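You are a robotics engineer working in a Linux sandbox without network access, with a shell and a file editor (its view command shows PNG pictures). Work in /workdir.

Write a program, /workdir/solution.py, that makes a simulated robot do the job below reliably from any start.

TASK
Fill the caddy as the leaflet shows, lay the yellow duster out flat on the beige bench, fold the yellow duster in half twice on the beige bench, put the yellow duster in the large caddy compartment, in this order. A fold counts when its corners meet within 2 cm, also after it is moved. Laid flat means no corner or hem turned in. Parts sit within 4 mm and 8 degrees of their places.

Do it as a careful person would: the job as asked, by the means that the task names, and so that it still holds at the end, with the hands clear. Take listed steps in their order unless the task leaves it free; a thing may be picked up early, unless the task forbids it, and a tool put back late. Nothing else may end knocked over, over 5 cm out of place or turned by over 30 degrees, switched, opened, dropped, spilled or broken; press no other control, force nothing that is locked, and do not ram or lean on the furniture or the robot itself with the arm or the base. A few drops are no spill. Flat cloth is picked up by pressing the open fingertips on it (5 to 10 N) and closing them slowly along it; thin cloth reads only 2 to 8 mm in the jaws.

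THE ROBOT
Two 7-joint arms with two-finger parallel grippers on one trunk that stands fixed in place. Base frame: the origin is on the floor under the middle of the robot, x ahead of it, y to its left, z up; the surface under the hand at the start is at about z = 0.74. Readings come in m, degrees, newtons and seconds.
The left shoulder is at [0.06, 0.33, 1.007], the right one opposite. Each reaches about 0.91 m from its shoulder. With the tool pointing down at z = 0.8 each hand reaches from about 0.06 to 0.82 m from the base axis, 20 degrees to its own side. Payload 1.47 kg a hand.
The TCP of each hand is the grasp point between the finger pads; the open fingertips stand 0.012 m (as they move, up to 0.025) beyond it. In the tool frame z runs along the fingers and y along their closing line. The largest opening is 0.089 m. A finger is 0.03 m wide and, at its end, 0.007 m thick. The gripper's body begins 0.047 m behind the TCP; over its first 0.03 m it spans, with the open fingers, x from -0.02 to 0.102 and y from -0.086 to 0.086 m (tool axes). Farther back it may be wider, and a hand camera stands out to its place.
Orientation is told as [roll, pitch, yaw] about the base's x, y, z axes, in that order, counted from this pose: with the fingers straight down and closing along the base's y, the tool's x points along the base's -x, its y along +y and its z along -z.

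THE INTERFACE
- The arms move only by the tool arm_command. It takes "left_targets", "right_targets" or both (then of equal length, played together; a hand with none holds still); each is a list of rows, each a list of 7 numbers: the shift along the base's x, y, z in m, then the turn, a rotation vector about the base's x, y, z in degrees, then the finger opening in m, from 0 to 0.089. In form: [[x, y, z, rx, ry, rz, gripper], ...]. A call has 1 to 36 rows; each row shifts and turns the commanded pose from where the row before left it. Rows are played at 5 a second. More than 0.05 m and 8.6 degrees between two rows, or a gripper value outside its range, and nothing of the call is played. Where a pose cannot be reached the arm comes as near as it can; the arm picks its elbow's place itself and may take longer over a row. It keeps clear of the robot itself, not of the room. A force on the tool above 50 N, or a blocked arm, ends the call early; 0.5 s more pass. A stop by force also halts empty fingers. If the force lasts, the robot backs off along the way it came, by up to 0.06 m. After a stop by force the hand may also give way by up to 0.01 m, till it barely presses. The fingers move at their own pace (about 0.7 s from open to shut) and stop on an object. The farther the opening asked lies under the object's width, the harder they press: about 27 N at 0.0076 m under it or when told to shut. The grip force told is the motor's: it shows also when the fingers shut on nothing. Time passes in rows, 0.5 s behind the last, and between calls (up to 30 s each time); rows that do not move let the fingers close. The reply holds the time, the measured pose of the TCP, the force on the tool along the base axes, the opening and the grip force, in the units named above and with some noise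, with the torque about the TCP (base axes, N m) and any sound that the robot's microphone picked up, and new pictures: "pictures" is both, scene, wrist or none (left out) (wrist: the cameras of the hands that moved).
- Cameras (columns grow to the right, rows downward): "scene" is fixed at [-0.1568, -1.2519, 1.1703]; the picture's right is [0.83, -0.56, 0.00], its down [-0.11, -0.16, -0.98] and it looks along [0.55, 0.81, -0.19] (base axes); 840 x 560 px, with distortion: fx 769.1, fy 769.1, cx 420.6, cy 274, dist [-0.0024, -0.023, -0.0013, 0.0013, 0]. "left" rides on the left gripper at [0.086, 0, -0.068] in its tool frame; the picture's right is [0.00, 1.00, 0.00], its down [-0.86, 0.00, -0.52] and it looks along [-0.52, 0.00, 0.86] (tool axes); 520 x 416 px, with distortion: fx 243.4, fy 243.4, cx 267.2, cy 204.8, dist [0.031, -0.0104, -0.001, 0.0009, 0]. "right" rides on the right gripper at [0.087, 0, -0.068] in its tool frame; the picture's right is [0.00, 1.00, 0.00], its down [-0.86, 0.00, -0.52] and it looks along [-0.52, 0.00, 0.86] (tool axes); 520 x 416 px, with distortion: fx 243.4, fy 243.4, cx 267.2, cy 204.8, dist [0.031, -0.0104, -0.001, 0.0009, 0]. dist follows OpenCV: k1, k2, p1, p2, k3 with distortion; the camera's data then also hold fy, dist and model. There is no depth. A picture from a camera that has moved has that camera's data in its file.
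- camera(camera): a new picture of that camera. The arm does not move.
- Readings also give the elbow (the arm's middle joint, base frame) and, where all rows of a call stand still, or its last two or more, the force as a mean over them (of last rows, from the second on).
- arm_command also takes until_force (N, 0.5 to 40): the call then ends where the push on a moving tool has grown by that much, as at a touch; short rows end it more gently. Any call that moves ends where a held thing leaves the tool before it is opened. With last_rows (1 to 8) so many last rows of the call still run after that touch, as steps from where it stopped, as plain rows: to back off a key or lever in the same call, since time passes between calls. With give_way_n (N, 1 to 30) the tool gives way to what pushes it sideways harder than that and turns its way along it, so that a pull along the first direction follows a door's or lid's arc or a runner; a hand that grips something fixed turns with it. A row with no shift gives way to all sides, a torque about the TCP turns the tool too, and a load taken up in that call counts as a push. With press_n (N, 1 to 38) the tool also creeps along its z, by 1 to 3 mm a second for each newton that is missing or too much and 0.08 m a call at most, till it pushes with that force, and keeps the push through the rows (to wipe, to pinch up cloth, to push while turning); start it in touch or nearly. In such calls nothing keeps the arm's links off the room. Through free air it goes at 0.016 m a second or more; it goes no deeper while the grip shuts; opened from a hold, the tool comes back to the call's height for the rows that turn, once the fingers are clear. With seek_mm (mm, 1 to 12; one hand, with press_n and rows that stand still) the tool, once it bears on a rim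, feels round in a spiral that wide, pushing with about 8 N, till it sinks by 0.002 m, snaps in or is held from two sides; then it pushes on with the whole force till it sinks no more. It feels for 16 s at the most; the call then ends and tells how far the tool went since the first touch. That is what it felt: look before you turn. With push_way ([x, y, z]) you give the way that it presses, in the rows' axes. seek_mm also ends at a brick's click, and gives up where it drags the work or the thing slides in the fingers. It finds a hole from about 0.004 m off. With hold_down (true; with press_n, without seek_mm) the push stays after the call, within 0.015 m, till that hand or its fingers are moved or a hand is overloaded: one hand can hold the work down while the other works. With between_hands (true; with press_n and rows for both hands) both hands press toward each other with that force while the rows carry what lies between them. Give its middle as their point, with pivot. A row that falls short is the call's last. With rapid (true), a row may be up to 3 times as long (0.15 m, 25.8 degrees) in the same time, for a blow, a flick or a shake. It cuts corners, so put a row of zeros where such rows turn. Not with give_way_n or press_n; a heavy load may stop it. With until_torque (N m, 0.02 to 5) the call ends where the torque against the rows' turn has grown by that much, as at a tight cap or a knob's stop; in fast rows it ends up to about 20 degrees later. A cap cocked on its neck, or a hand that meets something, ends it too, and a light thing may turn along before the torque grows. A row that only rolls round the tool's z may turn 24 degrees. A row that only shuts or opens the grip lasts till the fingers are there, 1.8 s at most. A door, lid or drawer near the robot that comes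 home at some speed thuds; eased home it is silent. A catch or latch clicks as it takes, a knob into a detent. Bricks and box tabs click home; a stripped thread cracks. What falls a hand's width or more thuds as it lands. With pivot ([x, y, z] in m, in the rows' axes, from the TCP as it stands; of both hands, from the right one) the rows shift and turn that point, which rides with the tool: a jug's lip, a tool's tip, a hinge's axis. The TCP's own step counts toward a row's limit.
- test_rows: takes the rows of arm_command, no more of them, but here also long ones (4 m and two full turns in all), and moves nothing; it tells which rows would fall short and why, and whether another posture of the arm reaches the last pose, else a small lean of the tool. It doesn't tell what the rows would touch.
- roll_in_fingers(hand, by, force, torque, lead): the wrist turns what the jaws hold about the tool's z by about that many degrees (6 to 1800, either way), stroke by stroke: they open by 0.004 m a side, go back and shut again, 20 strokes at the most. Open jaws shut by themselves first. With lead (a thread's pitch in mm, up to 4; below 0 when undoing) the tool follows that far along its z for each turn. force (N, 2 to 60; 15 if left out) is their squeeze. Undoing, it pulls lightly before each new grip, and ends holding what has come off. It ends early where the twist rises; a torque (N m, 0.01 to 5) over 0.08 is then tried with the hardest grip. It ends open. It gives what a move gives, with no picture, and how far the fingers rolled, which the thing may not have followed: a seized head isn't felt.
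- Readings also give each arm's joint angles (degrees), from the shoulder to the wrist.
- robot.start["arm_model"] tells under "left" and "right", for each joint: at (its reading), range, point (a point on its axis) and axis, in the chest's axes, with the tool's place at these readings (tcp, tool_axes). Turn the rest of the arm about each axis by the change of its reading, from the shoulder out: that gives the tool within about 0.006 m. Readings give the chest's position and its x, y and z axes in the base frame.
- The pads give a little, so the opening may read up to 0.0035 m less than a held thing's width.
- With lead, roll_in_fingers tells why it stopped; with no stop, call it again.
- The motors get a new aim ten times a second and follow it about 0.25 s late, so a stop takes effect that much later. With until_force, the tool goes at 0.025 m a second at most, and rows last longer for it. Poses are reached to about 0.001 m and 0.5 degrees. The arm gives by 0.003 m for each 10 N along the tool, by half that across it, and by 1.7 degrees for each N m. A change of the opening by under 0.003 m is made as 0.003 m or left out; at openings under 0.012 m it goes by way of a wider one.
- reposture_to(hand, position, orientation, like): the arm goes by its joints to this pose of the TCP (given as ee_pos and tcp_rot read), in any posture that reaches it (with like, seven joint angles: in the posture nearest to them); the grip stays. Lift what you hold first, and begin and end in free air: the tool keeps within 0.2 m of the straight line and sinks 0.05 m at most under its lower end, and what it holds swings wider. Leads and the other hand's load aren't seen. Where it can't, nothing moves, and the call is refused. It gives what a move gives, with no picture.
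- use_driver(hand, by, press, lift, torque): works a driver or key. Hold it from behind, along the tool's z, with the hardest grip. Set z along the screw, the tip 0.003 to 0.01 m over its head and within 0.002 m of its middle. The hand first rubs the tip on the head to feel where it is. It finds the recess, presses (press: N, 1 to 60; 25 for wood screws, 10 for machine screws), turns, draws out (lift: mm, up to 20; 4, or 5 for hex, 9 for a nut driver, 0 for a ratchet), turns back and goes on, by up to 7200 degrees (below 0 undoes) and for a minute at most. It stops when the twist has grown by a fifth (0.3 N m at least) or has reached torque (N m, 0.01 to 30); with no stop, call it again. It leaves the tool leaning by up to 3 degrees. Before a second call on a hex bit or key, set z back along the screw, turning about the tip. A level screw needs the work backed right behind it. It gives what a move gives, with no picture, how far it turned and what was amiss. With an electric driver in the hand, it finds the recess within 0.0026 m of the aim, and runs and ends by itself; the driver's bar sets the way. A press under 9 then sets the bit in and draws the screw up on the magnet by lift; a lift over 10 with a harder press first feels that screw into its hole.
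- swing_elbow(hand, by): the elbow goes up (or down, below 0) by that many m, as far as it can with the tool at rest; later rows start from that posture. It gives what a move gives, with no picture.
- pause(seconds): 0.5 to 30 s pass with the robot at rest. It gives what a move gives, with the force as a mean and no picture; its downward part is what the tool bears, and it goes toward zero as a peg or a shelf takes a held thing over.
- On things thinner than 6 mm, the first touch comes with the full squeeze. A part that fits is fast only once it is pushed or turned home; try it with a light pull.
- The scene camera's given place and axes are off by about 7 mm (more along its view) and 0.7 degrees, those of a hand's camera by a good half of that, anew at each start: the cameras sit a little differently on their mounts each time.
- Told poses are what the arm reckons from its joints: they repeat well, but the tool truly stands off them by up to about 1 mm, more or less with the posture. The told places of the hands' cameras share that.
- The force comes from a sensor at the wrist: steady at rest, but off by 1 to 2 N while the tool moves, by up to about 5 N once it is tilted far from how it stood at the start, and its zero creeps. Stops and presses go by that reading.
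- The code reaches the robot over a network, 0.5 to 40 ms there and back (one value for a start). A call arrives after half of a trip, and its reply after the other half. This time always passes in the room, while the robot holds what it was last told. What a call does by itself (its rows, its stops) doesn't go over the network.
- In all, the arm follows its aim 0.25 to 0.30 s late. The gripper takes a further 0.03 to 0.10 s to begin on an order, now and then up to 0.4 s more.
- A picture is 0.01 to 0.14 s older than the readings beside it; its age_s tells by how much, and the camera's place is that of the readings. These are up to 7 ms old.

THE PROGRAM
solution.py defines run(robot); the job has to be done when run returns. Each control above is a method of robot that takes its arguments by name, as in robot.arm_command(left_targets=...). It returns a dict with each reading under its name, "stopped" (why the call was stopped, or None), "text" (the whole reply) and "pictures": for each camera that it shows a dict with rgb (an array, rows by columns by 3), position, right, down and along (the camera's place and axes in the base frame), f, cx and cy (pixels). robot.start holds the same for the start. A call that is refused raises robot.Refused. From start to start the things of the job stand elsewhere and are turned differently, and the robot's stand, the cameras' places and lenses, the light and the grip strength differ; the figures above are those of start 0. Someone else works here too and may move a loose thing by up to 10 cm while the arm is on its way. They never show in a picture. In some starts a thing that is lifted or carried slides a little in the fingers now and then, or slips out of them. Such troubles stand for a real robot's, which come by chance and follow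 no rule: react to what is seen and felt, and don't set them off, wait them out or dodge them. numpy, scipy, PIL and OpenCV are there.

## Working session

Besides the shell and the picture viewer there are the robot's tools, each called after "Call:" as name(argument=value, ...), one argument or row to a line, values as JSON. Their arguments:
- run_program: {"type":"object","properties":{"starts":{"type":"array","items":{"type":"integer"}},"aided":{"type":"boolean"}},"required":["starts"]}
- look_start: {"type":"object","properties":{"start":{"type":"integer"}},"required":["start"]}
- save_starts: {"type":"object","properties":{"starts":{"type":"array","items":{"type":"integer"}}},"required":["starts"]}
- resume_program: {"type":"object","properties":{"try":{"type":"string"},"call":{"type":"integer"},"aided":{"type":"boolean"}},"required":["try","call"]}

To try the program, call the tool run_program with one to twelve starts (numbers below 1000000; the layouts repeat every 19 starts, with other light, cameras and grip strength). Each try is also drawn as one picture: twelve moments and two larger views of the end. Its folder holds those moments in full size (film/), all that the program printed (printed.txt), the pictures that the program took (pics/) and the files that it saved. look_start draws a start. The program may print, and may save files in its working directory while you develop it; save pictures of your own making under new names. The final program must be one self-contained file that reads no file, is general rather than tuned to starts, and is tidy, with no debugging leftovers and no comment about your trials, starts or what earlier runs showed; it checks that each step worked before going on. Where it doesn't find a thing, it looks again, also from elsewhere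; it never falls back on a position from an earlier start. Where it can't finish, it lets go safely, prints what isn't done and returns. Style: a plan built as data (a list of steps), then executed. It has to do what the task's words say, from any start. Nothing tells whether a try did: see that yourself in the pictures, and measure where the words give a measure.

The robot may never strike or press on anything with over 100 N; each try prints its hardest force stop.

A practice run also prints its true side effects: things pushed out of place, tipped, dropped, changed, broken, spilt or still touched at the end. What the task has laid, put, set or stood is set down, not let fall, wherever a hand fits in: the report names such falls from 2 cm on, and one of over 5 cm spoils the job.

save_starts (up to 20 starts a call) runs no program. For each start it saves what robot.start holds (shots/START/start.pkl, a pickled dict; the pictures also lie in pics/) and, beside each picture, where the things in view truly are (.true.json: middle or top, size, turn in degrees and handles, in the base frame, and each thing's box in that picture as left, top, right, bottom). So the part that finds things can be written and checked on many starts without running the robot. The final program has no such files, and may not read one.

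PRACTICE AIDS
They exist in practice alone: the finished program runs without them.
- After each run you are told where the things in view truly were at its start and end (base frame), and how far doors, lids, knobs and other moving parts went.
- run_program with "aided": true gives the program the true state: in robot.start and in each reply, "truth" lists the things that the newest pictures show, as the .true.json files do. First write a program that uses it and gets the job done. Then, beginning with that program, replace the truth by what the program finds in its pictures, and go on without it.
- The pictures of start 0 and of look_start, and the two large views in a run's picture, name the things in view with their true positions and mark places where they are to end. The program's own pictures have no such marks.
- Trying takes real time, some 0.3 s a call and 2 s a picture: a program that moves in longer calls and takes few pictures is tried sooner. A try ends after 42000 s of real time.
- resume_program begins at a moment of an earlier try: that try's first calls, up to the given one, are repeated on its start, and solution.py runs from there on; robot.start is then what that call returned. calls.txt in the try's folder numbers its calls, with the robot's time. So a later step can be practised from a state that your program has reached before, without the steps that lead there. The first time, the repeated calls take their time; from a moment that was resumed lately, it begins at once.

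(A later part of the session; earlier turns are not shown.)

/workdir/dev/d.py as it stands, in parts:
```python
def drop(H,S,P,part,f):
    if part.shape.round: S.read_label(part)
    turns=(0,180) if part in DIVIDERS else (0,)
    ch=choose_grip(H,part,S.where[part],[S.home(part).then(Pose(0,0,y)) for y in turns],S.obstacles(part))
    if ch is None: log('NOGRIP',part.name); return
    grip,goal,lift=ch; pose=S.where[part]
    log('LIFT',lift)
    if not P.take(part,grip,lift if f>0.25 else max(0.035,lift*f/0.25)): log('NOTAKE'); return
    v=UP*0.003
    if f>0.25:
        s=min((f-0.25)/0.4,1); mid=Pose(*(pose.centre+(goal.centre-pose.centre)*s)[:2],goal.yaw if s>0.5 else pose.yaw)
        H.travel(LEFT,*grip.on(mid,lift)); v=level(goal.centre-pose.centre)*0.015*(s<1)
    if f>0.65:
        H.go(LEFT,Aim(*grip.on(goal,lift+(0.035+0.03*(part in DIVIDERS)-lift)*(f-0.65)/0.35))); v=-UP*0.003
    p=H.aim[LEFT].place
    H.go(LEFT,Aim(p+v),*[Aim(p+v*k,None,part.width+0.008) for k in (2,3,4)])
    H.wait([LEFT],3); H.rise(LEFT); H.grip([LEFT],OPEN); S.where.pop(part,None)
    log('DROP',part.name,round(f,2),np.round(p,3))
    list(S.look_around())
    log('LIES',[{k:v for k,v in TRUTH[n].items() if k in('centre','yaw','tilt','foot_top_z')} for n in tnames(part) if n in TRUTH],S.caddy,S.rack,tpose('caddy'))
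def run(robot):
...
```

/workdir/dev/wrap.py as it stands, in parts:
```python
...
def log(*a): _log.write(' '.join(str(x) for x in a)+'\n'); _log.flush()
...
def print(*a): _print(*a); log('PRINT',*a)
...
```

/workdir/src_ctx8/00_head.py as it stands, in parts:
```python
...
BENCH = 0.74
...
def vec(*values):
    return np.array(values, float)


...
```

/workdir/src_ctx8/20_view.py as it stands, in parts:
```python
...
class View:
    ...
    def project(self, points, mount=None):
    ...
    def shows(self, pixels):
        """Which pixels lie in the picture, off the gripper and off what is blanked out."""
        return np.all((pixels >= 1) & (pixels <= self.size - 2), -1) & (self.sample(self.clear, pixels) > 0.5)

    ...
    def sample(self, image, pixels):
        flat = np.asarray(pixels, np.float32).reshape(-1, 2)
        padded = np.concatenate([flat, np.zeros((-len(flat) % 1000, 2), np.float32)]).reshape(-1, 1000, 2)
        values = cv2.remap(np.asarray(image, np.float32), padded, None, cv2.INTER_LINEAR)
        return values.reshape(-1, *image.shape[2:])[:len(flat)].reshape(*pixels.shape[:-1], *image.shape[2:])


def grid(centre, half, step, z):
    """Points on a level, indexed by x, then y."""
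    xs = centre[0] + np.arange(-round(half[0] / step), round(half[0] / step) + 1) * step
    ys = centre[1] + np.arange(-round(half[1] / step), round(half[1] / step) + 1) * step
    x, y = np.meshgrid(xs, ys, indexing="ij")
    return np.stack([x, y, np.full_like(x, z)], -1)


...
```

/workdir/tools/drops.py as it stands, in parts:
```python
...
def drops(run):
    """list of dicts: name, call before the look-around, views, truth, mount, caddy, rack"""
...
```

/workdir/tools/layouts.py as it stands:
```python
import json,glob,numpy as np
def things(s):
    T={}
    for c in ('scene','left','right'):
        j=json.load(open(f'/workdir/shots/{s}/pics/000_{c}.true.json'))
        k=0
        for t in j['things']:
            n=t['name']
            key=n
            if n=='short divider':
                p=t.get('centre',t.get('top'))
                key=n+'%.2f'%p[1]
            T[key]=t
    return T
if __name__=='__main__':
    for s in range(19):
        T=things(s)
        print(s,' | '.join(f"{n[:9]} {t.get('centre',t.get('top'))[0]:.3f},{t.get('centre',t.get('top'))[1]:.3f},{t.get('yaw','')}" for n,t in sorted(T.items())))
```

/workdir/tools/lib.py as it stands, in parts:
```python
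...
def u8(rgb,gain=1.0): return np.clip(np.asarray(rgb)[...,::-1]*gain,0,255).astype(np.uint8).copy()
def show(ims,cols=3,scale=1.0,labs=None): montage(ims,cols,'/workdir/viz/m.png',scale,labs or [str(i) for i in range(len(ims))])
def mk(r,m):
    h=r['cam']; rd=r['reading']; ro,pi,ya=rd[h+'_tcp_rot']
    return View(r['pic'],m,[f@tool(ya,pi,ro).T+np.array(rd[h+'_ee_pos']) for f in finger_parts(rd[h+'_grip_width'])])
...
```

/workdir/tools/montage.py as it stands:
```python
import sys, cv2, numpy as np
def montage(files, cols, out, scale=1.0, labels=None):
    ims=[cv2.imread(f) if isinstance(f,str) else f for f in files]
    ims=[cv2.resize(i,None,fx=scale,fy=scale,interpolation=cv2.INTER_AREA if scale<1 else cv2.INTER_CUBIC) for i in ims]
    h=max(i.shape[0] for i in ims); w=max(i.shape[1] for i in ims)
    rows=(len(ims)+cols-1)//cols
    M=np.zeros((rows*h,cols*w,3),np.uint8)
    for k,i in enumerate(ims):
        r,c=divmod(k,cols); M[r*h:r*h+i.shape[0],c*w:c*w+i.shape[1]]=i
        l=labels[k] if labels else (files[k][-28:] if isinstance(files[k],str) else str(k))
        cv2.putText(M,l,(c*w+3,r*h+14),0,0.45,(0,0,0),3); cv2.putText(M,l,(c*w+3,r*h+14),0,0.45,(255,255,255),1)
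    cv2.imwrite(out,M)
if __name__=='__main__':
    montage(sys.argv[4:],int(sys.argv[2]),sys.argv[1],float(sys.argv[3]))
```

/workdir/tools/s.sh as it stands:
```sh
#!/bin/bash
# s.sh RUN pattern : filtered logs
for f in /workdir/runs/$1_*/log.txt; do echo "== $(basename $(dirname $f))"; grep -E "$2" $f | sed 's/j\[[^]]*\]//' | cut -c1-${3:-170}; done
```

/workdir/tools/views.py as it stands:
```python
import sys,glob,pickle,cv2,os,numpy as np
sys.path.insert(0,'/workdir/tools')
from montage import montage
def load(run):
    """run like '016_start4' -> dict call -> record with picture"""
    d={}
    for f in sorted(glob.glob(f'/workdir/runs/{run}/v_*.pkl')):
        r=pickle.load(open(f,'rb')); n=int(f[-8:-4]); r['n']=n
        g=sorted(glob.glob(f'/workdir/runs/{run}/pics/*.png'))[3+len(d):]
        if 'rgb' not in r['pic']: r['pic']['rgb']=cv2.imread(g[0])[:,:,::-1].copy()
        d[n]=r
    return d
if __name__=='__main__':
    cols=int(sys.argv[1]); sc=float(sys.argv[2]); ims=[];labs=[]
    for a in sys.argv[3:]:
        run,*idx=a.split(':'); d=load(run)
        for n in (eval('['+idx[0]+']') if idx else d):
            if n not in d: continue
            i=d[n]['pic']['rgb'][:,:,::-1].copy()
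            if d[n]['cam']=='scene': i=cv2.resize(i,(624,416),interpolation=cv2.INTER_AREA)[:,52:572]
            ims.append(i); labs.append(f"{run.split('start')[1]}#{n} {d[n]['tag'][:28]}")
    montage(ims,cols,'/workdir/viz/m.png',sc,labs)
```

Call:
run_program(
  starts=[132,133,134,135,136,137,138,139,140,141],
  aided=true,
)

```text
start 132: the program ran to its end; ended at 309 s after 243 calls; force stops 0; side effects: none; picture: runs/065_start132/film.png
truly, at the start (base frame, m): caddy middle [0.66, 0.4, 0.765], turned -88.0 degrees; long divider middle [0.494, 0.36, 0.765], turned -90.0 degrees; short divider middle [0.529, 0.426, 0.765], turned -90.0 degrees; short divider middle [0.529, 0.294, 0.765], turned -90.0 degrees; glass spray bottle middle [0.42, 0.34, 0.816], turned -147.0 degrees; cream cleaner bottle middle [0.502, 0.582, 0.811], turned 12.0 degrees; pink sponge middle [0.426, 0.461, 0.77], turned 109.0 degrees; yellow duster middle [0.647, -0.095, 0.753], its own corners [[0.719, -0.029, 0.741], [0.767, -0.117, 0.741], [0.55, -0.074, 0.741], [0.622, 0.025, 0.743]], 37% lying open; beige bench top [0.68, -0.33, 0.74], turned -90.0 degrees; large caddy compartment top [0.658, 0.453, 0.743], turned -88.0 degrees
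truly, at the end (base frame, m): caddy middle [0.661, 0.399, 0.765], turned -88.0 degrees; long divider middle [0.663, 0.353, 0.766], turned -178.0 degrees; short divider middle [0.63, 0.297, 0.766], turned 92.0 degrees; short divider middle [0.699, 0.3, 0.766], turned -88.0 degrees; glass spray bottle middle [-0.1, 0.204, 0.068], turned -77.0 degrees; cream cleaner bottle middle [0.65, 0.274, 0.803], turned -66.0 degrees; pink sponge middle [0.517, 0.373, 0.784], turned 109.0 degrees; yellow duster middle [0.647, -0.095, 0.753], its own corners [[0.719, -0.029, 0.741], [0.767, -0.117, 0.741], [0.55, -0.074, 0.741], [0.622, 0.025, 0.743]], 37% lying open; beige bench top [0.68, -0.33, 0.74], turned -90.0 degrees; large caddy compartment top [0.659, 0.453, 0.743], turned -88.0 degrees

start 133: the program ran to its end; ended at 183 s after 141 calls; force stops 0; side effects: kit short is still touched; picture: runs/065_start133/film.png
truly, at the start (base frame, m): caddy middle [0.663, 0.256, 0.765], turned -90.0 degrees; long divider middle [0.494, 0.26, 0.765], turned -90.0 degrees; short divider middle [0.529, 0.326, 0.765], turned -90.0 degrees; short divider middle [0.529, 0.194, 0.765], turned -90.0 degrees; glass spray bottle middle [0.418, 0.305, 0.816], turned 104.0 degrees; cream cleaner bottle middle [0.545, 0.462, 0.811], turned -123.0 degrees; pink sponge middle [0.414, 0.115, 0.77], turned 27.0 degrees; yellow duster middle [0.604, -0.171, 0.756], its own corners [[0.657, -0.09, 0.742], [0.719, -0.166, 0.741], [0.494, -0.203, 0.741], [0.604, -0.07, 0.745]], 33% lying open; beige bench top [0.68, -0.43, 0.74], turned -90.0 degrees; large caddy compartment top [0.663, 0.31, 0.743], turned -90.0 degrees; leaflet middle [0.885, 0.236, 0.873],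 turned -89.0 degrees
truly, at the end (base frame, m): caddy middle [0.662, 0.255, 0.765], turned -90.0 degrees; long divider middle [0.662, 0.209, 0.766], turned 0.0 degrees; short divider middle [0.529, 0.326, 0.765], turned -90.0 degrees; short divider middle [0.696, 0.154, 0.77], turned -90.0 degrees; glass spray bottle middle [0.418, 0.305, 0.816], turned 104.0 degrees; cream cleaner bottle middle [0.545, 0.462, 0.811], turned -123.0 degrees; pink sponge middle [0.414, 0.115, 0.77], turned 27.0 degrees; yellow duster middle [0.604, -0.171, 0.756], its own corners [[0.657, -0.09, 0.742], [0.719, -0.166, 0.741], [0.494, -0.203, 0.741], [0.604, -0.07, 0.745]], 33% lying open; beige bench top [0.68, -0.43, 0.74], turned -90.0 degrees; leaflet middle [0.885, 0.236, 0.873], turned -89.0 degrees; axle cover middle [0.655, 0.08, 0.43], turned 0.0 degrees
CRASH Trouble('blocked')

start 134: the program ran to its end; ended at 238 s after 192 calls; force stops 0; side effects: none; picture: runs/065_start134/film.png
truly, at the start (base frame, m): caddy middle [0.52, 0.41, 0.765], turned -90.0 degrees; long divider middle [0.344, 0.41, 0.765], turned -90.0 degrees; short divider middle [0.379, 0.476, 0.765], turned -90.0 degrees; short divider middle [0.379, 0.344, 0.765], turned -90.0 degrees; glass spray bottle middle [0.267, 0.348, 0.816], turned -33.0 degrees; cream cleaner bottle middle [0.355, 0.6, 0.811], turned -24.0 degrees; pink sponge middle [0.293, 0.475, 0.77], turned -78.0 degrees; yellow duster middle [0.482, -0.068, 0.754], its own corners [[0.515, 0.018, 0.741], [0.594, -0.031, 0.745], [0.425, -0.22, 0.741], [0.361, 0.004, 0.741]], 40% lying open; beige bench top [0.53, -0.28, 0.74], turned -90.0 degrees; large caddy compartment top [0.52, 0.464,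 0.743], turned -90.0 degrees; leaflet middle [0.734, 0.41, 0.873], turned -90.0 degrees
truly, at the end (base frame, m): caddy middle [0.519, 0.411, 0.765], turned -90.0 degrees; long divider middle [0.519, 0.365, 0.766], turned -180.0 degrees; short divider middle [0.485, 0.31, 0.766], turned -90.0 degrees; short divider middle [0.553, 0.311, 0.766], turned 90.0 degrees; glass spray bottle middle [0.267, 0.348, 0.816], turned -33.0 degrees; cream cleaner bottle middle [0.356, 0.601, 0.811], turned -26.0 degrees; pink sponge middle [0.452, 0.309, 0.774], turned -90.0 degrees; yellow duster middle [0.482, -0.068, 0.754], its own corners [[0.515, 0.018, 0.741], [0.594, -0.031, 0.745], [0.425, -0.22, 0.741], [0.361, 0.004, 0.741]], 40% lying open; beige bench top [0.53, -0.28, 0.74], turned -90.0 degrees; large caddy compartment top [0.519, 0.465, 0.743], turned -90.0 degrees
CRASH Trouble('lost cream cleaner')

start 135: the program ran to its end; ended at 305 s after 247 calls; force stops 0; side effects: none; picture: runs/065_start135/film.png
truly, at the start (base frame, m): caddy middle [0.67, 0.46, 0.765], turned -90.0 degrees; long divider middle [0.494, 0.46, 0.765], turned -90.0 degrees; short divider middle [0.529, 0.526, 0.765], turned -90.0 degrees; short divider middle [0.529, 0.394, 0.765], turned -90.0 degrees; glass spray bottle middle [0.426, 0.305, 0.816], turned 151.0 degrees; cream cleaner bottle middle [0.434, 0.617, 0.811], turned 155.0 degrees; pink sponge middle [0.424, 0.471, 0.77], turned -117.0 degrees; yellow duster middle [0.633, 0.038, 0.753], its own corners [[0.687, 0.105, 0.741], [0.752, 0.04, 0.741], [0.507, 0.006, 0.741], [0.592, 0.151, 0.741]], 39% lying open; beige bench top [0.68, -0.23, 0.74], turned -90.0 degrees; large caddy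 compartment top [0.67, 0.514, 0.743], turned -90.0 degrees
truly, at the end (base frame, m): caddy middle [0.672, 0.46, 0.765], turned -89.0 degrees; long divider middle [0.672, 0.414, 0.766], turned -179.0 degrees; short divider middle [0.639, 0.359, 0.766], turned -89.0 degrees; short divider middle [0.707, 0.359, 0.766], turned -89.0 degrees; glass spray bottle middle [0.51, 0.192, 0.763], turned 29.0 degrees; cream cleaner bottle middle [0.681, 0.341, 0.796], turned -165.0 degrees; pink sponge middle [0.454, 0.451, 0.763], turned -111.0 degrees; yellow duster middle [0.633, 0.038, 0.753], its own corners [[0.687, 0.105, 0.741], [0.752, 0.04, 0.741], [0.507, 0.006, 0.741], [0.592, 0.151, 0.741]], 39% lying open; beige bench top [0.68, -0.23, 0.74], turned -90.0 degrees; large caddy compartment top [0.671, 0.514, 0.743], turned -89.0 degrees

start 136: the program ran to its end; ended at 305 s after 246 calls; force stops 0; side effects: none; picture: runs/065_start136/film.png
truly, at the start (base frame, m): caddy middle [0.561, 0.49, 0.765], turned -89.0 degrees; long divider middle [0.394, 0.46, 0.765], turned -90.0 degrees; short divider middle [0.429, 0.526, 0.765], turned -90.0 degrees; short divider middle [0.429, 0.394, 0.765], turned -90.0 degrees; glass spray bottle middle [0.333, 0.311, 0.816], turned -95.0 degrees; cream cleaner bottle middle [0.339, 0.668, 0.811], turned 144.0 degrees; pink sponge middle [0.331, 0.466, 0.77], turned -115.0 degrees; yellow duster middle [0.487, 0.067, 0.755], its own corners [[0.545, 0.135, 0.741], [0.602, 0.048, 0.741], [0.378, 0.067, 0.741], [0.434, 0.191, 0.741]], 37% lying open; beige bench top [0.58, -0.23, 0.74], turned -90.0 degrees; large caddy compartment top [0.56, 0.544, 0.743], turned -89.0 degrees
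truly, at the end (base frame, m): caddy middle [0.562, 0.49, 0.765], turned -89.0 degrees; long divider middle [0.563, 0.444, 0.766], turned -179.0 degrees; short divider middle [0.53, 0.388, 0.766], turned -89.0 degrees; short divider middle [0.598, 0.389, 0.766], turned -89.0 degrees; glass spray bottle middle [0.617, 0.372, 0.809], turned -73.0 degrees; cream cleaner bottle middle [0.569, 0.414, 0.815], turned -94.0 degrees; pink sponge middle [0.429, 0.417, 0.784], turned -113.0 degrees; yellow duster middle [0.487, 0.067, 0.755], its own corners [[0.545, 0.135, 0.741], [0.602, 0.048, 0.741], [0.378, 0.067, 0.741], [0.434, 0.191, 0.741]], 37% lying open; beige bench top [0.58, -0.23, 0.74], turned -90.0 degrees; large caddy compartment top [0.561, 0.544, 0.743], turned -89.0 degrees

start 137: the program ran to its end; ended at 216 s after 171 calls; force stops 0; side effects: kit short is still touched; picture: runs/065_start137/film.png
truly, at the start (base frame, m): caddy middle [0.615, 0.353, 0.765], turned -89.0 degrees; long divider middle [0.444, 0.36, 0.765], turned -90.0 degrees; short divider middle [0.479, 0.426, 0.765], turned -90.0 degrees; short divider middle [0.479, 0.294, 0.765], turned -90.0 degrees; glass spray bottle middle [0.37, 0.515, 0.816], turned 87.0 degrees; cream cleaner bottle middle [0.391, 0.382, 0.811], turned -74.0 degrees; pink sponge middle [0.375, 0.137, 0.77], turned 70.0 degrees; yellow duster middle [0.549, -0.035, 0.756], its own corners [[0.595, 0.041, 0.746], [0.668, -0.038, 0.741], [0.437, -0.073, 0.742], [0.49, 0.057, 0.741]], 34% lying open; beige bench top [0.63, -0.33, 0.74], turned -90.0 degrees; large caddy compartment top [0.614, 0.407, 0.743], turned -89.0 degrees; leaflet middle [0.834, 0.36, 0.873], turned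 -90.0 degrees
truly, at the end (base frame, m): caddy middle [0.617, 0.357, 0.765], turned -89.0 degrees; long divider middle [0.618, 0.311, 0.766], turned 1.0 degrees; short divider middle [0.584, 0.255, 0.77], turned 91.0 degrees; short divider middle [0.653, 0.256, 0.766], turned -89.0 degrees; glass spray bottle middle [0.37, 0.515, 0.816], turned 87.0 degrees; cream cleaner bottle middle [0.391, 0.382, 0.811], turned -74.0 degrees; pink sponge middle [0.375, 0.137, 0.77], turned 70.0 degrees; yellow duster middle [0.549, -0.035, 0.756], its own corners [[0.595, 0.041, 0.746], [0.668, -0.038, 0.741], [0.437, -0.073, 0.742], [0.49, 0.057, 0.741]], 34% lying open; beige bench top [0.63, -0.33, 0.74], turned -90.0 degrees; leaflet middle [0.834, 0.36, 0.873], turned -90.0 degrees
CRASH Trouble('blocked')

start 138: the program ran to its end; ended at 298 s after 241 calls; force stops 0; side effects: none; picture: runs/065_start138/film.png
truly, at the start (base frame, m): caddy middle [0.709, 0.44, 0.765], turned -89.0 degrees; long divider middle [0.544, 0.41, 0.765], turned -90.0 degrees; short divider middle [0.579, 0.476, 0.765], turned -90.0 degrees; short divider middle [0.579, 0.344, 0.765], turned -90.0 degrees; glass spray bottle middle [0.477, 0.217, 0.816], turned 55.0 degrees; cream cleaner bottle middle [0.463, 0.535, 0.811], turned -171.0 degrees; pink sponge middle [0.485, 0.324, 0.77], turned -73.0 degrees; yellow duster middle [0.657, -0.019, 0.756], its own corners [[0.739, 0.042, 0.741], [0.768, -0.059, 0.741], [0.52, -0.045, 0.741], [0.643, 0.101, 0.741]], 40% lying open; beige bench top [0.73, -0.28, 0.74], turned -90.0 degrees; large caddy compartment top [0.708, 0.494, 0.743], turned -89.0 degrees
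truly, at the end (base frame, m): caddy middle [0.71, 0.441, 0.765], turned -89.0 degrees; long divider middle [0.712, 0.395, 0.766], turned -179.0 degrees; short divider middle [0.678, 0.339, 0.766], turned 91.0 degrees; short divider middle [0.746, 0.34, 0.766], turned -89.0 degrees; glass spray bottle middle [0.64, 0.357, 0.805], turned -159.0 degrees; cream cleaner bottle middle [0.718, 0.347, 0.815], turned -86.0 degrees; pink sponge middle [0.486, 0.325, 0.77], turned -72.0 degrees; yellow duster middle [0.657, -0.019, 0.756], its own corners [[0.739, 0.042, 0.741], [0.768, -0.059, 0.741], [0.52, -0.045, 0.741], [0.643, 0.101, 0.741]], 40% lying open; beige bench top [0.73, -0.28, 0.74], turned -90.0 degrees; large caddy compartment top [0.709, 0.495, 0.743], turned -89.0 degrees

start 139: the program ran to its end; ended at 316 s after 250 calls; force stops 0; side effects: none; picture: runs/065_start139/film.png
truly, at the start (base frame, m): caddy middle [0.516, 0.277, 0.765], turned -91.0 degrees; long divider middle [0.344, 0.31, 0.765], turned -90.0 degrees; short divider middle [0.379, 0.376, 0.765], turned -90.0 degrees; short divider middle [0.379, 0.244, 0.765], turned -90.0 degrees; glass spray bottle middle [0.266, 0.065, 0.816], turned 151.0 degrees; cream cleaner bottle middle [0.266, 0.286, 0.811], turned 172.0 degrees; pink sponge middle [0.302, 0.515, 0.77], turned 37.0 degrees; yellow duster middle [0.484, -0.109, 0.755], its own corners [[0.541, -0.049, 0.743], [0.599, -0.139, 0.741], [0.389, -0.112, 0.741], [0.429, 0.029, 0.741]], 41% lying open; beige bench top [0.53, -0.38, 0.74], turned -90.0 degrees; large caddy compartment top [0.516, 0.331, 0.743], turned -91.0 degrees; leaflet middle [0.734, 0.31, 0.873], turned -90.0 degrees
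truly, at the end (base frame, m): caddy middle [0.517, 0.277, 0.765], turned -90.0 degrees; long divider middle [0.517, 0.231, 0.766], turned 180.0 degrees; short divider middle [0.482, 0.177, 0.766], turned 90.0 degrees; short divider middle [0.551, 0.176, 0.766], turned -90.0 degrees; glass spray bottle middle [0.379, 0.086, 0.816], turned 139.0 degrees; cream cleaner bottle middle [0.217, 0.268, 0.765], turned 82.0 degrees; pink sponge middle [0.383, 0.325, 0.784], turned -90.0 degrees; yellow duster middle [0.484, -0.109, 0.755], its own corners [[0.541, -0.049, 0.743], [0.599, -0.139, 0.741], [0.389, -0.112, 0.741], [0.429, 0.029, 0.741]], 41% lying open; beige bench top [0.53, -0.38, 0.74], turned -90.0 degrees; large caddy compartment top [0.518, 0.331, 0.743], turned -90.0 degrees

start 140: the program ran to its end; ended at 303 s after 247 calls; force stops 0; side effects: none; picture: runs/065_start140/film.png
truly, at the start (base frame, m): caddy middle [0.65, 0.412, 0.765], turned -89.0 degrees; long divider middle [0.494, 0.36, 0.765], turned -90.0 degrees; short divider middle [0.529, 0.426, 0.765], turned -90.0 degrees; short divider middle [0.529, 0.294, 0.765], turned -90.0 degrees; glass spray bottle middle [0.388, 0.131, 0.816], turned 117.0 degrees; cream cleaner bottle middle [0.429, 0.312, 0.811], turned -50.0 degrees; pink sponge middle [0.425, 0.469, 0.77], turned -73.0 degrees; yellow duster middle [0.572, -0.124, 0.754], its own corners [[0.629, -0.033, 0.742], [0.684, -0.114, 0.741], [0.456, -0.186, 0.741], [0.489, -0.023, 0.741]], 42% lying open; beige bench top [0.68, -0.33, 0.74], turned -90.0 degrees; large caddy compartment top [0.649, 0.466, 0.743], turned -89.0 degrees; leaflet middle [0.874, 0.359, 0.873], turned -89.0 degrees
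truly, at the end (base frame, m): caddy middle [0.656, 0.413, 0.765], turned -89.0 degrees; long divider middle [0.657, 0.367, 0.766], turned 1.0 degrees; short divider middle [0.625, 0.312, 0.766], turned 91.0 degrees; short divider middle [0.693, 0.313, 0.766], turned -89.0 degrees; glass spray bottle middle [0.648, -0.027, 0.763], turned -102.0 degrees; cream cleaner bottle middle [0.661, 0.312, 0.815], turned -93.0 degrees; pink sponge middle [0.59, 0.313, 0.774], turned -88.0 degrees; yellow duster middle [0.572, -0.125, 0.754], its own corners [[0.626, -0.05, 0.742], [0.684, -0.114, 0.741], [0.456, -0.186, 0.741], [0.488, -0.023, 0.741]], 41% lying open; beige bench top [0.68, -0.33, 0.74], turned -90.0 degrees; large caddy compartment top [0.655, 0.467, 0.743], turned -89.0 degrees

start 141: the program ran to its end; ended at 157 s after 126 calls; force stops 0; side effects: none; picture: runs/065_start141/film.png
truly, at the start (base frame, m): caddy middle [0.72, 0.41, 0.765], turned -90.0 degrees; long divider middle [0.544, 0.41, 0.765], turned -90.0 degrees; short divider middle [0.579, 0.476, 0.765], turned -90.0 degrees; short divider middle [0.579, 0.344, 0.765], turned -90.0 degrees; glass spray bottle middle [0.494, 0.25, 0.816], turned 73.0 degrees; cream cleaner bottle middle [0.464, 0.323, 0.811], turned 174.0 degrees; pink sponge middle [0.468, 0.408, 0.77], turned -100.0 degrees; yellow duster middle [0.698, 0.001, 0.756], its own corners [[0.752, 0.065, 0.741], [0.795, -0.027, 0.741], [0.556, -0.037, 0.741], [0.717, 0.089, 0.741]], 32% lying open; beige bench top [0.73, -0.28, 0.74], turned -90.0 degrees; large caddy compartment top [0.72, 0.464, 0.743], turned -90.0 degrees
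truly, at the end (base frame, m): caddy middle [0.72, 0.411, 0.765], turned -90.0 degrees; long divider middle [0.72, 0.365, 0.766], turned -180.0 degrees; short divider middle [0.597, 0.451, 0.751], turned -90.0 degrees; short divider middle [0.754, 0.31, 0.766], turned 90.0 degrees; glass spray bottle middle [0.494, 0.25, 0.816], turned 73.0 degrees; cream cleaner bottle middle [0.464, 0.323, 0.811], turned 174.0 degrees; pink sponge middle [0.468, 0.408, 0.77], turned -100.0 degrees; yellow duster middle [0.698, 0.001, 0.756], its own corners [[0.752, 0.065, 0.741], [0.795, -0.027, 0.741], [0.556, -0.037, 0.741], [0.717, 0.089, 0.741]], 32% lying open; beige bench top [0.73, -0.28, 0.74], turned -90.0 degrees; large caddy compartment top [0.72, 0.465, 0.743], turned -90.0 degrees
CRASH Trouble('lost near short divider')
```

```bash
cd /workdir && tools/s.sh 065 '^DROP|^LIES|NOGRIP|NOTAKE|PRINT|^LOST' 110 | sed "s/'centre': //g; s/'foot_top_z'//g; s/'//g; s/}\].*//" | paste -sd' ' | sed 's/DROP/\n/g; s/==/\n==/g; s/LIES//g'; python tools/drops.py 065 . 6 0.8
```

```text
== 065_start132 
 sponge 0.43 [0.505 0.386 0.891]  [{[0.517, 0.373, 0.784], yaw: 109.0, tilt: 0, : [0.754, 0.814] 
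 cream cleaner 0.81 [0.659 0.306 0.944]  [{[0.65, 0.274, 0.803], yaw: -66.0, tilt: 56, : [0.735, 0.87] 
 glass spray 0.14 [0.419 0.341 0.933]  [{[-0.1, 0.204, 0.068], yaw: -77.0, tilt: 90, : [0.042, 0.095] 
== 065_start133 PRINT CRASH Trouble(blocked) 
== 065_start134 
 sponge 0.7 [0.452 0.312 0.885]  [{[0.452, 0.309, 0.774], yaw: -90.0, tilt: 0, : [0.744, 0.804] LOST cream cleaner [0.3538 0.5993 0.9362] 0.0 22.0  [{[0.356, 0.601, 0.811], yaw: -26.0, tilt: 0, : [0.74, 0.882]     if not P.take(part,grip,lift if f>0.25 else max(0.035,lift*f/0.25)): log(NOTAKE); return PRINT CRASH Trouble(lost cream cleaner) 
== 065_start135 
 sponge 0.15 [0.424 0.472 0.856]  [{[0.454, 0.451, 0.763], yaw: -111.0, tilt: 80, : [0.74, 0.786] 
 cream cleaner 0.58 [0.627 0.406 0.969]  [{[0.68, 0.341, 0.796], yaw: -165.0, tilt: 62, : [0.741, 0.851] 
 glass spray 0.36 [0.515 0.32  0.972]  [{[0.51, 0.192, 0.763], yaw: 29.0, tilt: 90, : [0.732, 0.793] 
== 065_start136 
 sponge 0.44 [0.41  0.43  0.891]  [{[0.43, 0.417, 0.784], yaw: -113.0, tilt: 0, : [0.754, 0.814] 
 cream cleaner 0.7 [0.564 0.39  0.965]  [{[0.543, 0.392, 0.818], yaw: -88.0, tilt: 21, : [0.743, 0.892] 
 glass spray 0.5 [0.523 0.363 0.972]  [{[0.617, 0.372, 0.809], yaw: -73.0, tilt: 96, : [0.768, 0.85] 
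== 065_start137 PRINT CRASH Trouble(blocked) 
== 065_start138 
 sponge 0.17 [0.486 0.323 0.863]  [{[0.486, 0.325, 0.77], yaw: -72.0, tilt: 0, : [0.74, 0.8] 
 cream cleaner 0.87 [0.712 0.341 0.937]  [{[0.712, 0.341, 0.815], yaw: -91.0, tilt: 0, : [0.744, 0.886] 
 glass spray 0.53 [0.685 0.306 0.971]  [{[0.64, 0.357, 0.805], yaw: -159.0, tilt: 96, : [0.771, 0.84] 
== 065_start139 
 sponge 0.45 [0.375 0.357 0.891]  [{[0.383, 0.325, 0.784], yaw: -90.0, tilt: 0, : [0.754, 0.814] 
 cream cleaner 0.32 [0.312 0.262 0.968]  [{[0.217, 0.268, 0.765], yaw: 82.0, tilt: 90, : [0.739, 0.791] 
 glass spray 0.4 [0.383 0.106 0.972]  [{[0.379, 0.086, 0.816], yaw: 139.0, tilt: 0, : [0.74, 0.892] 
== 065_start140 
 sponge 0.69 [0.591 0.311 0.887]  [{[0.591, 0.312, 0.774], yaw: -89.0, tilt: 0, : [0.744, 0.804] 
 cream cleaner 0.86 [0.659 0.313 0.939]  [{[0.661, 0.312, 0.815], yaw: -93.0, tilt: 0, : [0.744, 0.886] 
 glass spray 0.51 [0.604 0.249 0.972]  [{[0.648, -0.027, 0.763], yaw: -102.0, tilt: 90, : [0.73, 0.796] 
== 065_start141 LOST near short divider [0.5971 0.4575 0.8767] 0.0 16.4  [{[0.597, 0.451, 0.751], yaw: -90.0, tilt: 61, : [0.739, 0.763]}, {[0 PRINT CRASH Trouble(lost near short divider)
```

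View /workdir/viz/m.png

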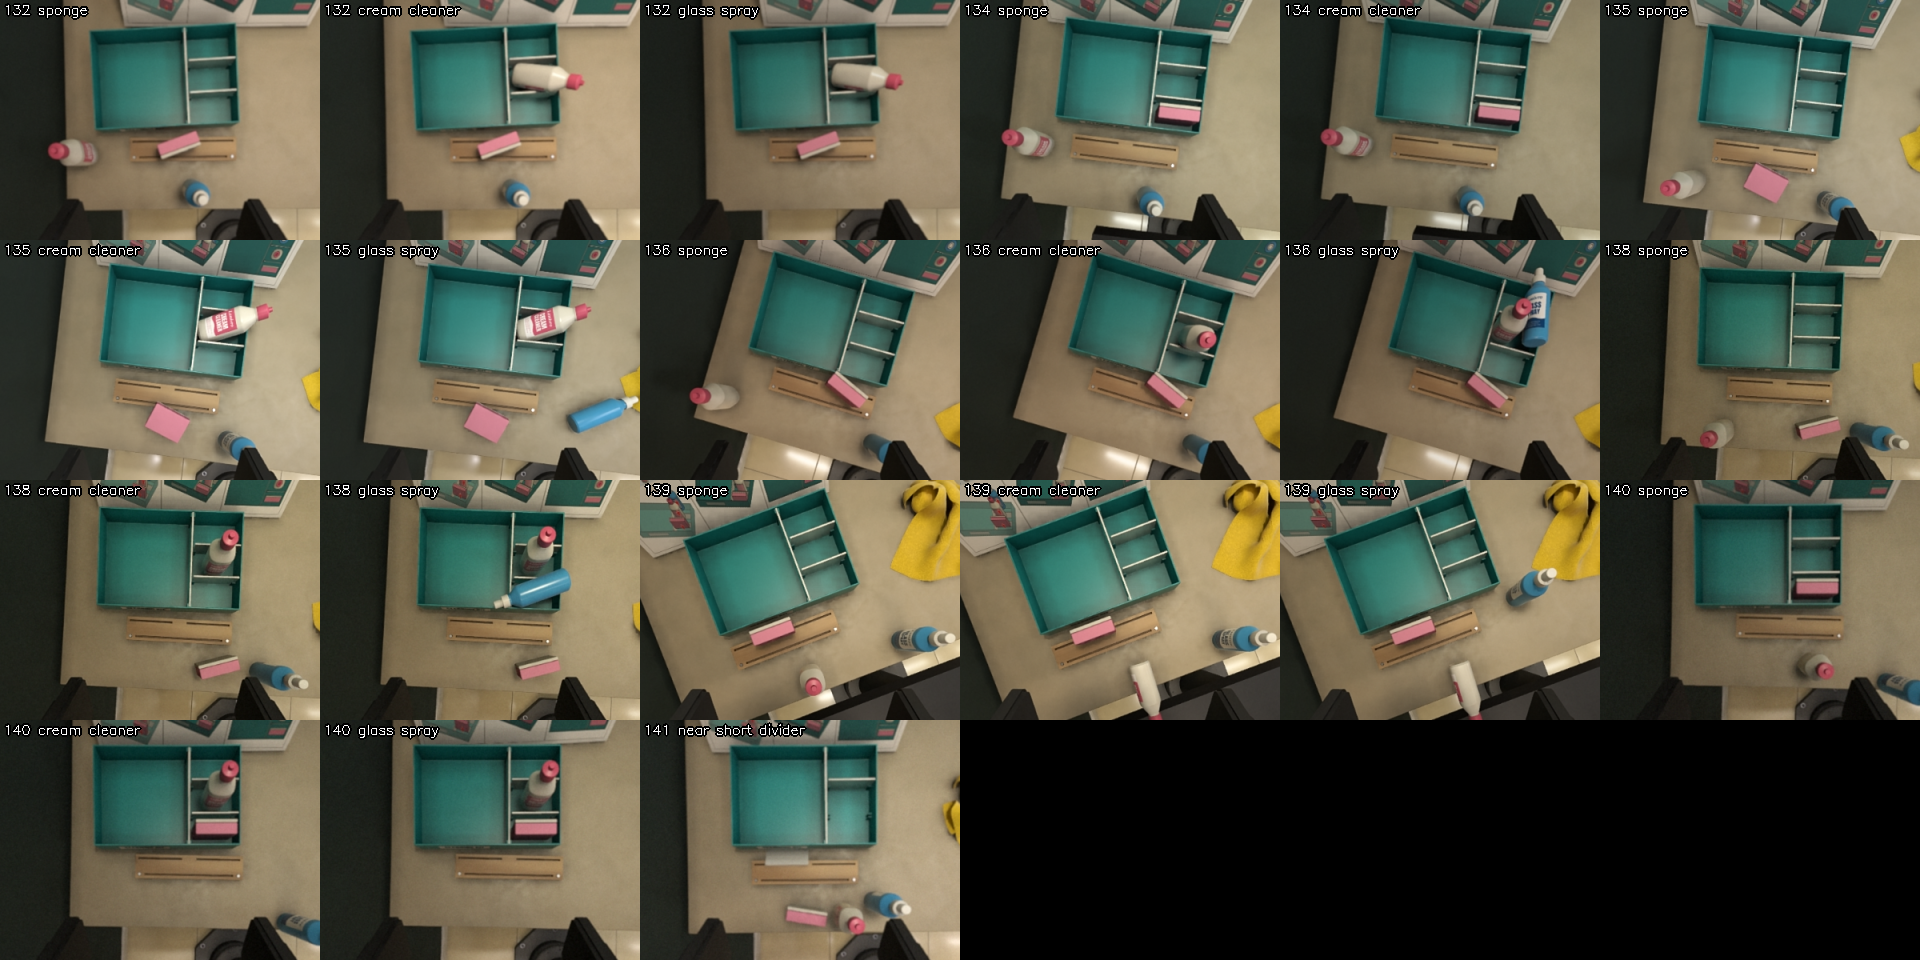

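```bash
cd /workdir && for s in 133 137; do grep -E '^(PLAN|INHAND|HOVER|DOWN|FOLLOW)' runs/065_start$s/log.txt | tail -30 | cut -c1-140 | awk '!/^DOWN/ || n++<4'; done; grep -B14 ^LOST runs/065_start141/log.txt | sed 's/j\[[^]]*\]//' | cut -c1-170;  grep -B7 ^LOST runs/065_start134/log.txt | sed 's/j\[[^]]*\]//' | cut -c1-170
```

```text
INHAND long divider down [-1.6  0.4  5.3] yaw 0 tilt 2 w 0.0028 25.2 BIG
PLAN far short divider (529.2,195.5,0.00) (697.7,155.8,-0.24) 0.09 [0.     0.     0.7855] (89.99999999999999, array([ 0., -0.,  0.]))
FOLLOW far short divider True (530.0,194.6,0.03) (-1.0,-0.6,-0.03)
FOLLOW far short divider True (529.8,194.7,0.10) (-0.8,-0.7,-0.10)
INHAND far short divider gripped [0.9 0.8 0.4] yaw 0 tilt 0 w 0.0028 25.3 
INHAND far short divider lifted [ 1.1  0.1 23.2] yaw 0 tilt 0 w 0.0028 25.0 BIG
INHAND far short divider carried [ 1.   1.1 23.2] yaw 0 tilt 0 w 0.0028 25.0 BIG
HOVER far short divider True (-0.6,0.5,0.23) TRUE (-0.5,-0.8,0.40) dz-24 tilt0
DOWN far short divider 0 0 0 False 0.0245 [-0.1 -1.3] [0.03, -0.05, -0.01]
DOWN far short divider 0.8 0 0 False 0.0246 [ 1.1 -0.1] [0.03, -0.01, -0.01]
DOWN far short divider -0.8 0 0 False 0.0246 [-0.6  0. ] [-0.02, 0.01, 0.01]
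DOWN far short divider 0 0.7 0 False 0.0248 [0.  0.8] [0.01, 0.01, 0.0]
INHAND far short divider blocked [ 0.6  0.2 23.5] yaw 0 tilt 0 w 0.0028 24.9 BIG
INHAND far short divider down [-0.8 -0.3  0.5] yaw 0 tilt 0 w 0.0029 25.1 
PLAN near short divider (478.9,427.0,0.00) (583.4,251.6,-179.04) 0.09 [0.     0.     0.7855] (-90.00000000000001, array([ 0., -0.,  0.]))
FOLLOW near short divider True (478.5,427.1,0.17) (0.5,-1.1,-0.17)
FOLLOW near short divider True (478.5,427.1,0.16) (0.5,-1.1,-0.16)
INHAND near short divider gripped [-1.  -0.5 -0.5] yaw 0 tilt 0 w 0.0029 25.0 
INHAND near short divider lifted [-0.7 -0.1 18.4] yaw 0 tilt 1 w 0.0029 24.8 BIG
INHAND near short divider carried [-1.   0.6 18. ] yaw 0 tilt 1 w 0.0029 24.9 BIG
HOVER near short divider True (0.2,1.0,0.06) TRUE (-0.1,-0.7,0.10) dz-18 tilt0
DOWN near short divider 0 0 0 False 0.0191 [-0.3 -0.2] [0.04, 0.02, 0.02]
DOWN near short divider 0.8 0 0 False 0.019 [ 1.1 -0.5] [0.06, 0.03, -0.02]
DOWN near short divider -0.8 0 0 False 0.0192 [-0.7  0.2] [0.06, 0.02, 0.03]
DOWN near short divider 0 0.7 0 False 0.0191 [0.  0.7] [0.11, -0.02, 0.02]
INHAND near short divider blocked [-0.6  0.4 18.1] yaw 0 tilt 0 w 0.0029 25.2 BIG
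FOLLOW near short divider True (578.2,476.1,0.18) (0.8,-0.1,-0.18)
  #97 125s/127 grip<take<fit l:[0.5782 0.4765 0.8355] [ -0.1  0. -90. ] F[-0.4 -0.1 -0.3] T[ 0.02 -0.06 -0.01] w0.0137 
  #98 126s/128 lower<take<fit l:[0.5782 0.4765 0.8355] [ -0.1  0. -89.5] F[-0.5 0.  0.1] T[ 0.01 -0.07 -0.01] w0.0137 
  #99 129s/130 lower<take<fit l:[0.5784 0.4762 0.7858] [ -0.1  0. -89.5] F[-0.5 -0.2 0. ] T[ 0.04 -0.06 0. ] w0.0137 
  #100 130s/132 grip<take<fit l:[0.5793 0.4758 0.7863] [ 0.2  0. -89.8] F[ 1.9 -0.7 0.2] T[ 0.02 -0.19 -0.12] w0.0033 
  #101 camera left tin<take<fit
INHAND near short divider gripped [ 0.2 -0.4 -0.2] yaw 0 tilt 0 w 0.0033 17.3 
  #102 132s/134 take<fit l:[0.5781 0.4756 0.8157] [ 0.  0. -89.6] F[-0.5 -0.1 -0.3] T[ 0.01 -0.07 0. ] w0.003 
  #103 133s/135 take<fit l:[0.5782 0.4763 0.8749] [ -0.2  0. -89.6] F[-0.3 -0.5 -0.2] T[ 0.07 -0.03 -0.01] w0.003 
  #104 camera left tin<fit
INHAND near short divider lifted [-0.3 -0.1 -0.6] yaw 0 tilt 0 w 0.003 16.9 
  #105 134s/137 travel<fit l:[0.5971 0.4575 0.8767] [  0.1  -0.1 -113.2] F[-1.5 -0.2 0.4] T[-0.04 -0.23 0. ] w0.0  stopped (left hand): the held thing left the tool; the 
  #106 camera left tin<fit
INHAND near short divider carried [ -7.6  -4.6 101.2] yaw 17 tilt 68 w 0.0 16.4 BIG
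LOST near short divider [0.5971 0.4575 0.8767] 0.0 16.4
  #167 209s/210 lower<take<drop l:[0.3547 0.6  0.9286] [  0.1  0. -142. ] F[ 0.3 0.1 -0.2] T[-0.01 0.05 0. ] w0.05 
  #168 212s/212 lower<take<drop l:[0.3539 0.6003 0.8781] [  0.1  0. -142. ] F[ 0.3 -0.3 0.2] T[0.06 0.05 0. ] w0.05 
  #169 214s/214 grip<take<drop l:[0.3539 0.6003 0.8782] [  0.1  0. -142. ] F[ 0.3 -0.3 0.1] T[ 0.08 0.09 -0.01] w0.0266 
  #170 camera left tin<take<drop
INHAND cream cleaner gripped [ 0.7  0.8 -0.6] yaw -2 tilt 0 w 0.0266 27.7 
  #171 216s/216 take<drop l:[0.3544 0.6001 0.9084] [ -0.2  -0.1 -142. ] F[ 0.1 0. -0.3] T[ 0.01 0.02 -0.01] w0.0  stopped in row 3 (left hand): the held thing left the to
  #172 216s/217 take<drop l:[0.3538 0.5993 0.9362] [ -0.2  -0.1 -142. ] F[ 0.3 0. -0.5] T[ 0.  0.06 -0.01] w0.0  stopped in row 2 (left hand): the held thing left the too
LOST cream cleaner [0.3538 0.5993 0.9362] 0.0 22.0
```

```bash
cd /workdir && python - <<'E'
exec(open('/workdir/tools/lib.py').read())
ims=[];labs=[]
for run in ('065_start133','065_start137','062_start105','062_start107'):
    d=load(run); ns=[n for n in d if d[n]['tag'].startswith('sight')][:3]
    for n in ns:
        ims.append(u8(d[n]['pic']['rgb'])[0:330,187:347]); labs.append(f"{run[-3:]}#{n}")
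show(ims,10,1.2,labs)
E
```

```text
(no output)
```

View /workdir/viz/m.png

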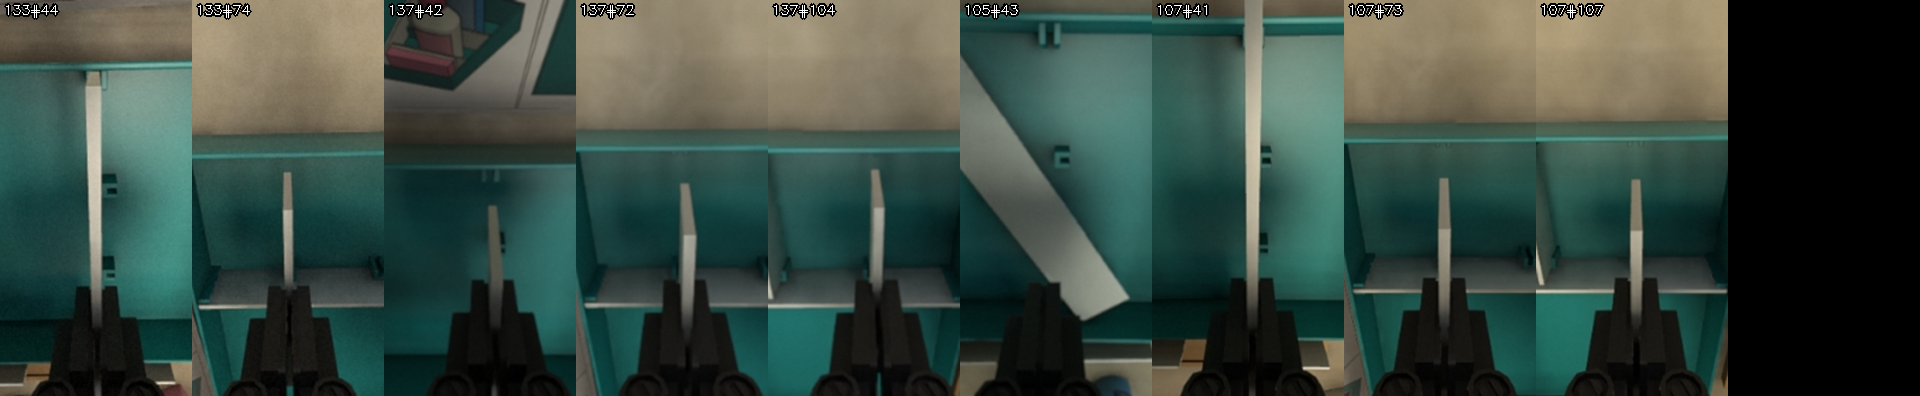

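```bash
cd /workdir && cat > /tmp/chroma.py <<'E'
__name__='x'
exec(open('/workdir/tools/drops.py').read())
ims=[]
for run,k,vi in (('064_start130',2,3),('064_start126',2,2),('064_start124',3,1),('064_start129',2,3),('065_start141',0,3),('064_start123',3,0)):
    c=drops(run)[k]; v=mk(c['recs'][vi],c['mount'])
    bare=grid(c['rack'].centre+vec(0.05,-0.2,0),(0.15,0.3),0.01,BENCH).reshape(-1,3); px=v.project(bare); col=v.sample(v.smooth,px)[v.shows(px)]
    L=np.log(col+4); a=L[:,0]-L[:,1]; b=L[:,2]-L[:,1]; ok=(a>0)&(a<0.3)&(b>-0.45)&(b<-0.05)
    ref=np.median(a[ok]),np.median(b[ok]); print(run,np.round(ref,2),np.median(col[ok],0))
    L=np.log(v.smooth+4); A=L[...,0]-L[...,1]-ref[0]; B=L[...,2]-L[...,1]-ref[1]
    g=lambda x,s:np.repeat(np.clip(128+x*s,0,255).astype(np.uint8)[...,None],3,2)
    ims+=[u8(v.rgb,1.3),g(A,500),g(B-A,500)]
show(ims,6,0.62)
E
python /tmp/chroma.py
```

```text
064_start130 [ 0.03 -0.17] [142.7685 138.0415 116.3414]
064_start126 [ 0.07 -0.18] [99.8373 92.6251 76.3203]
064_start124 [ 0.09 -0.23] [126.9715 115.8829  91.1262]
064_start129 [ 0.11 -0.26] [160.8669 143.9351 110.5925]
065_start141 [ 0.11 -0.21] [177.6468 158.6705 127.9902]
064_start123 [ 0.09 -0.21] [146.7309 136.5301 110.2435]
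```

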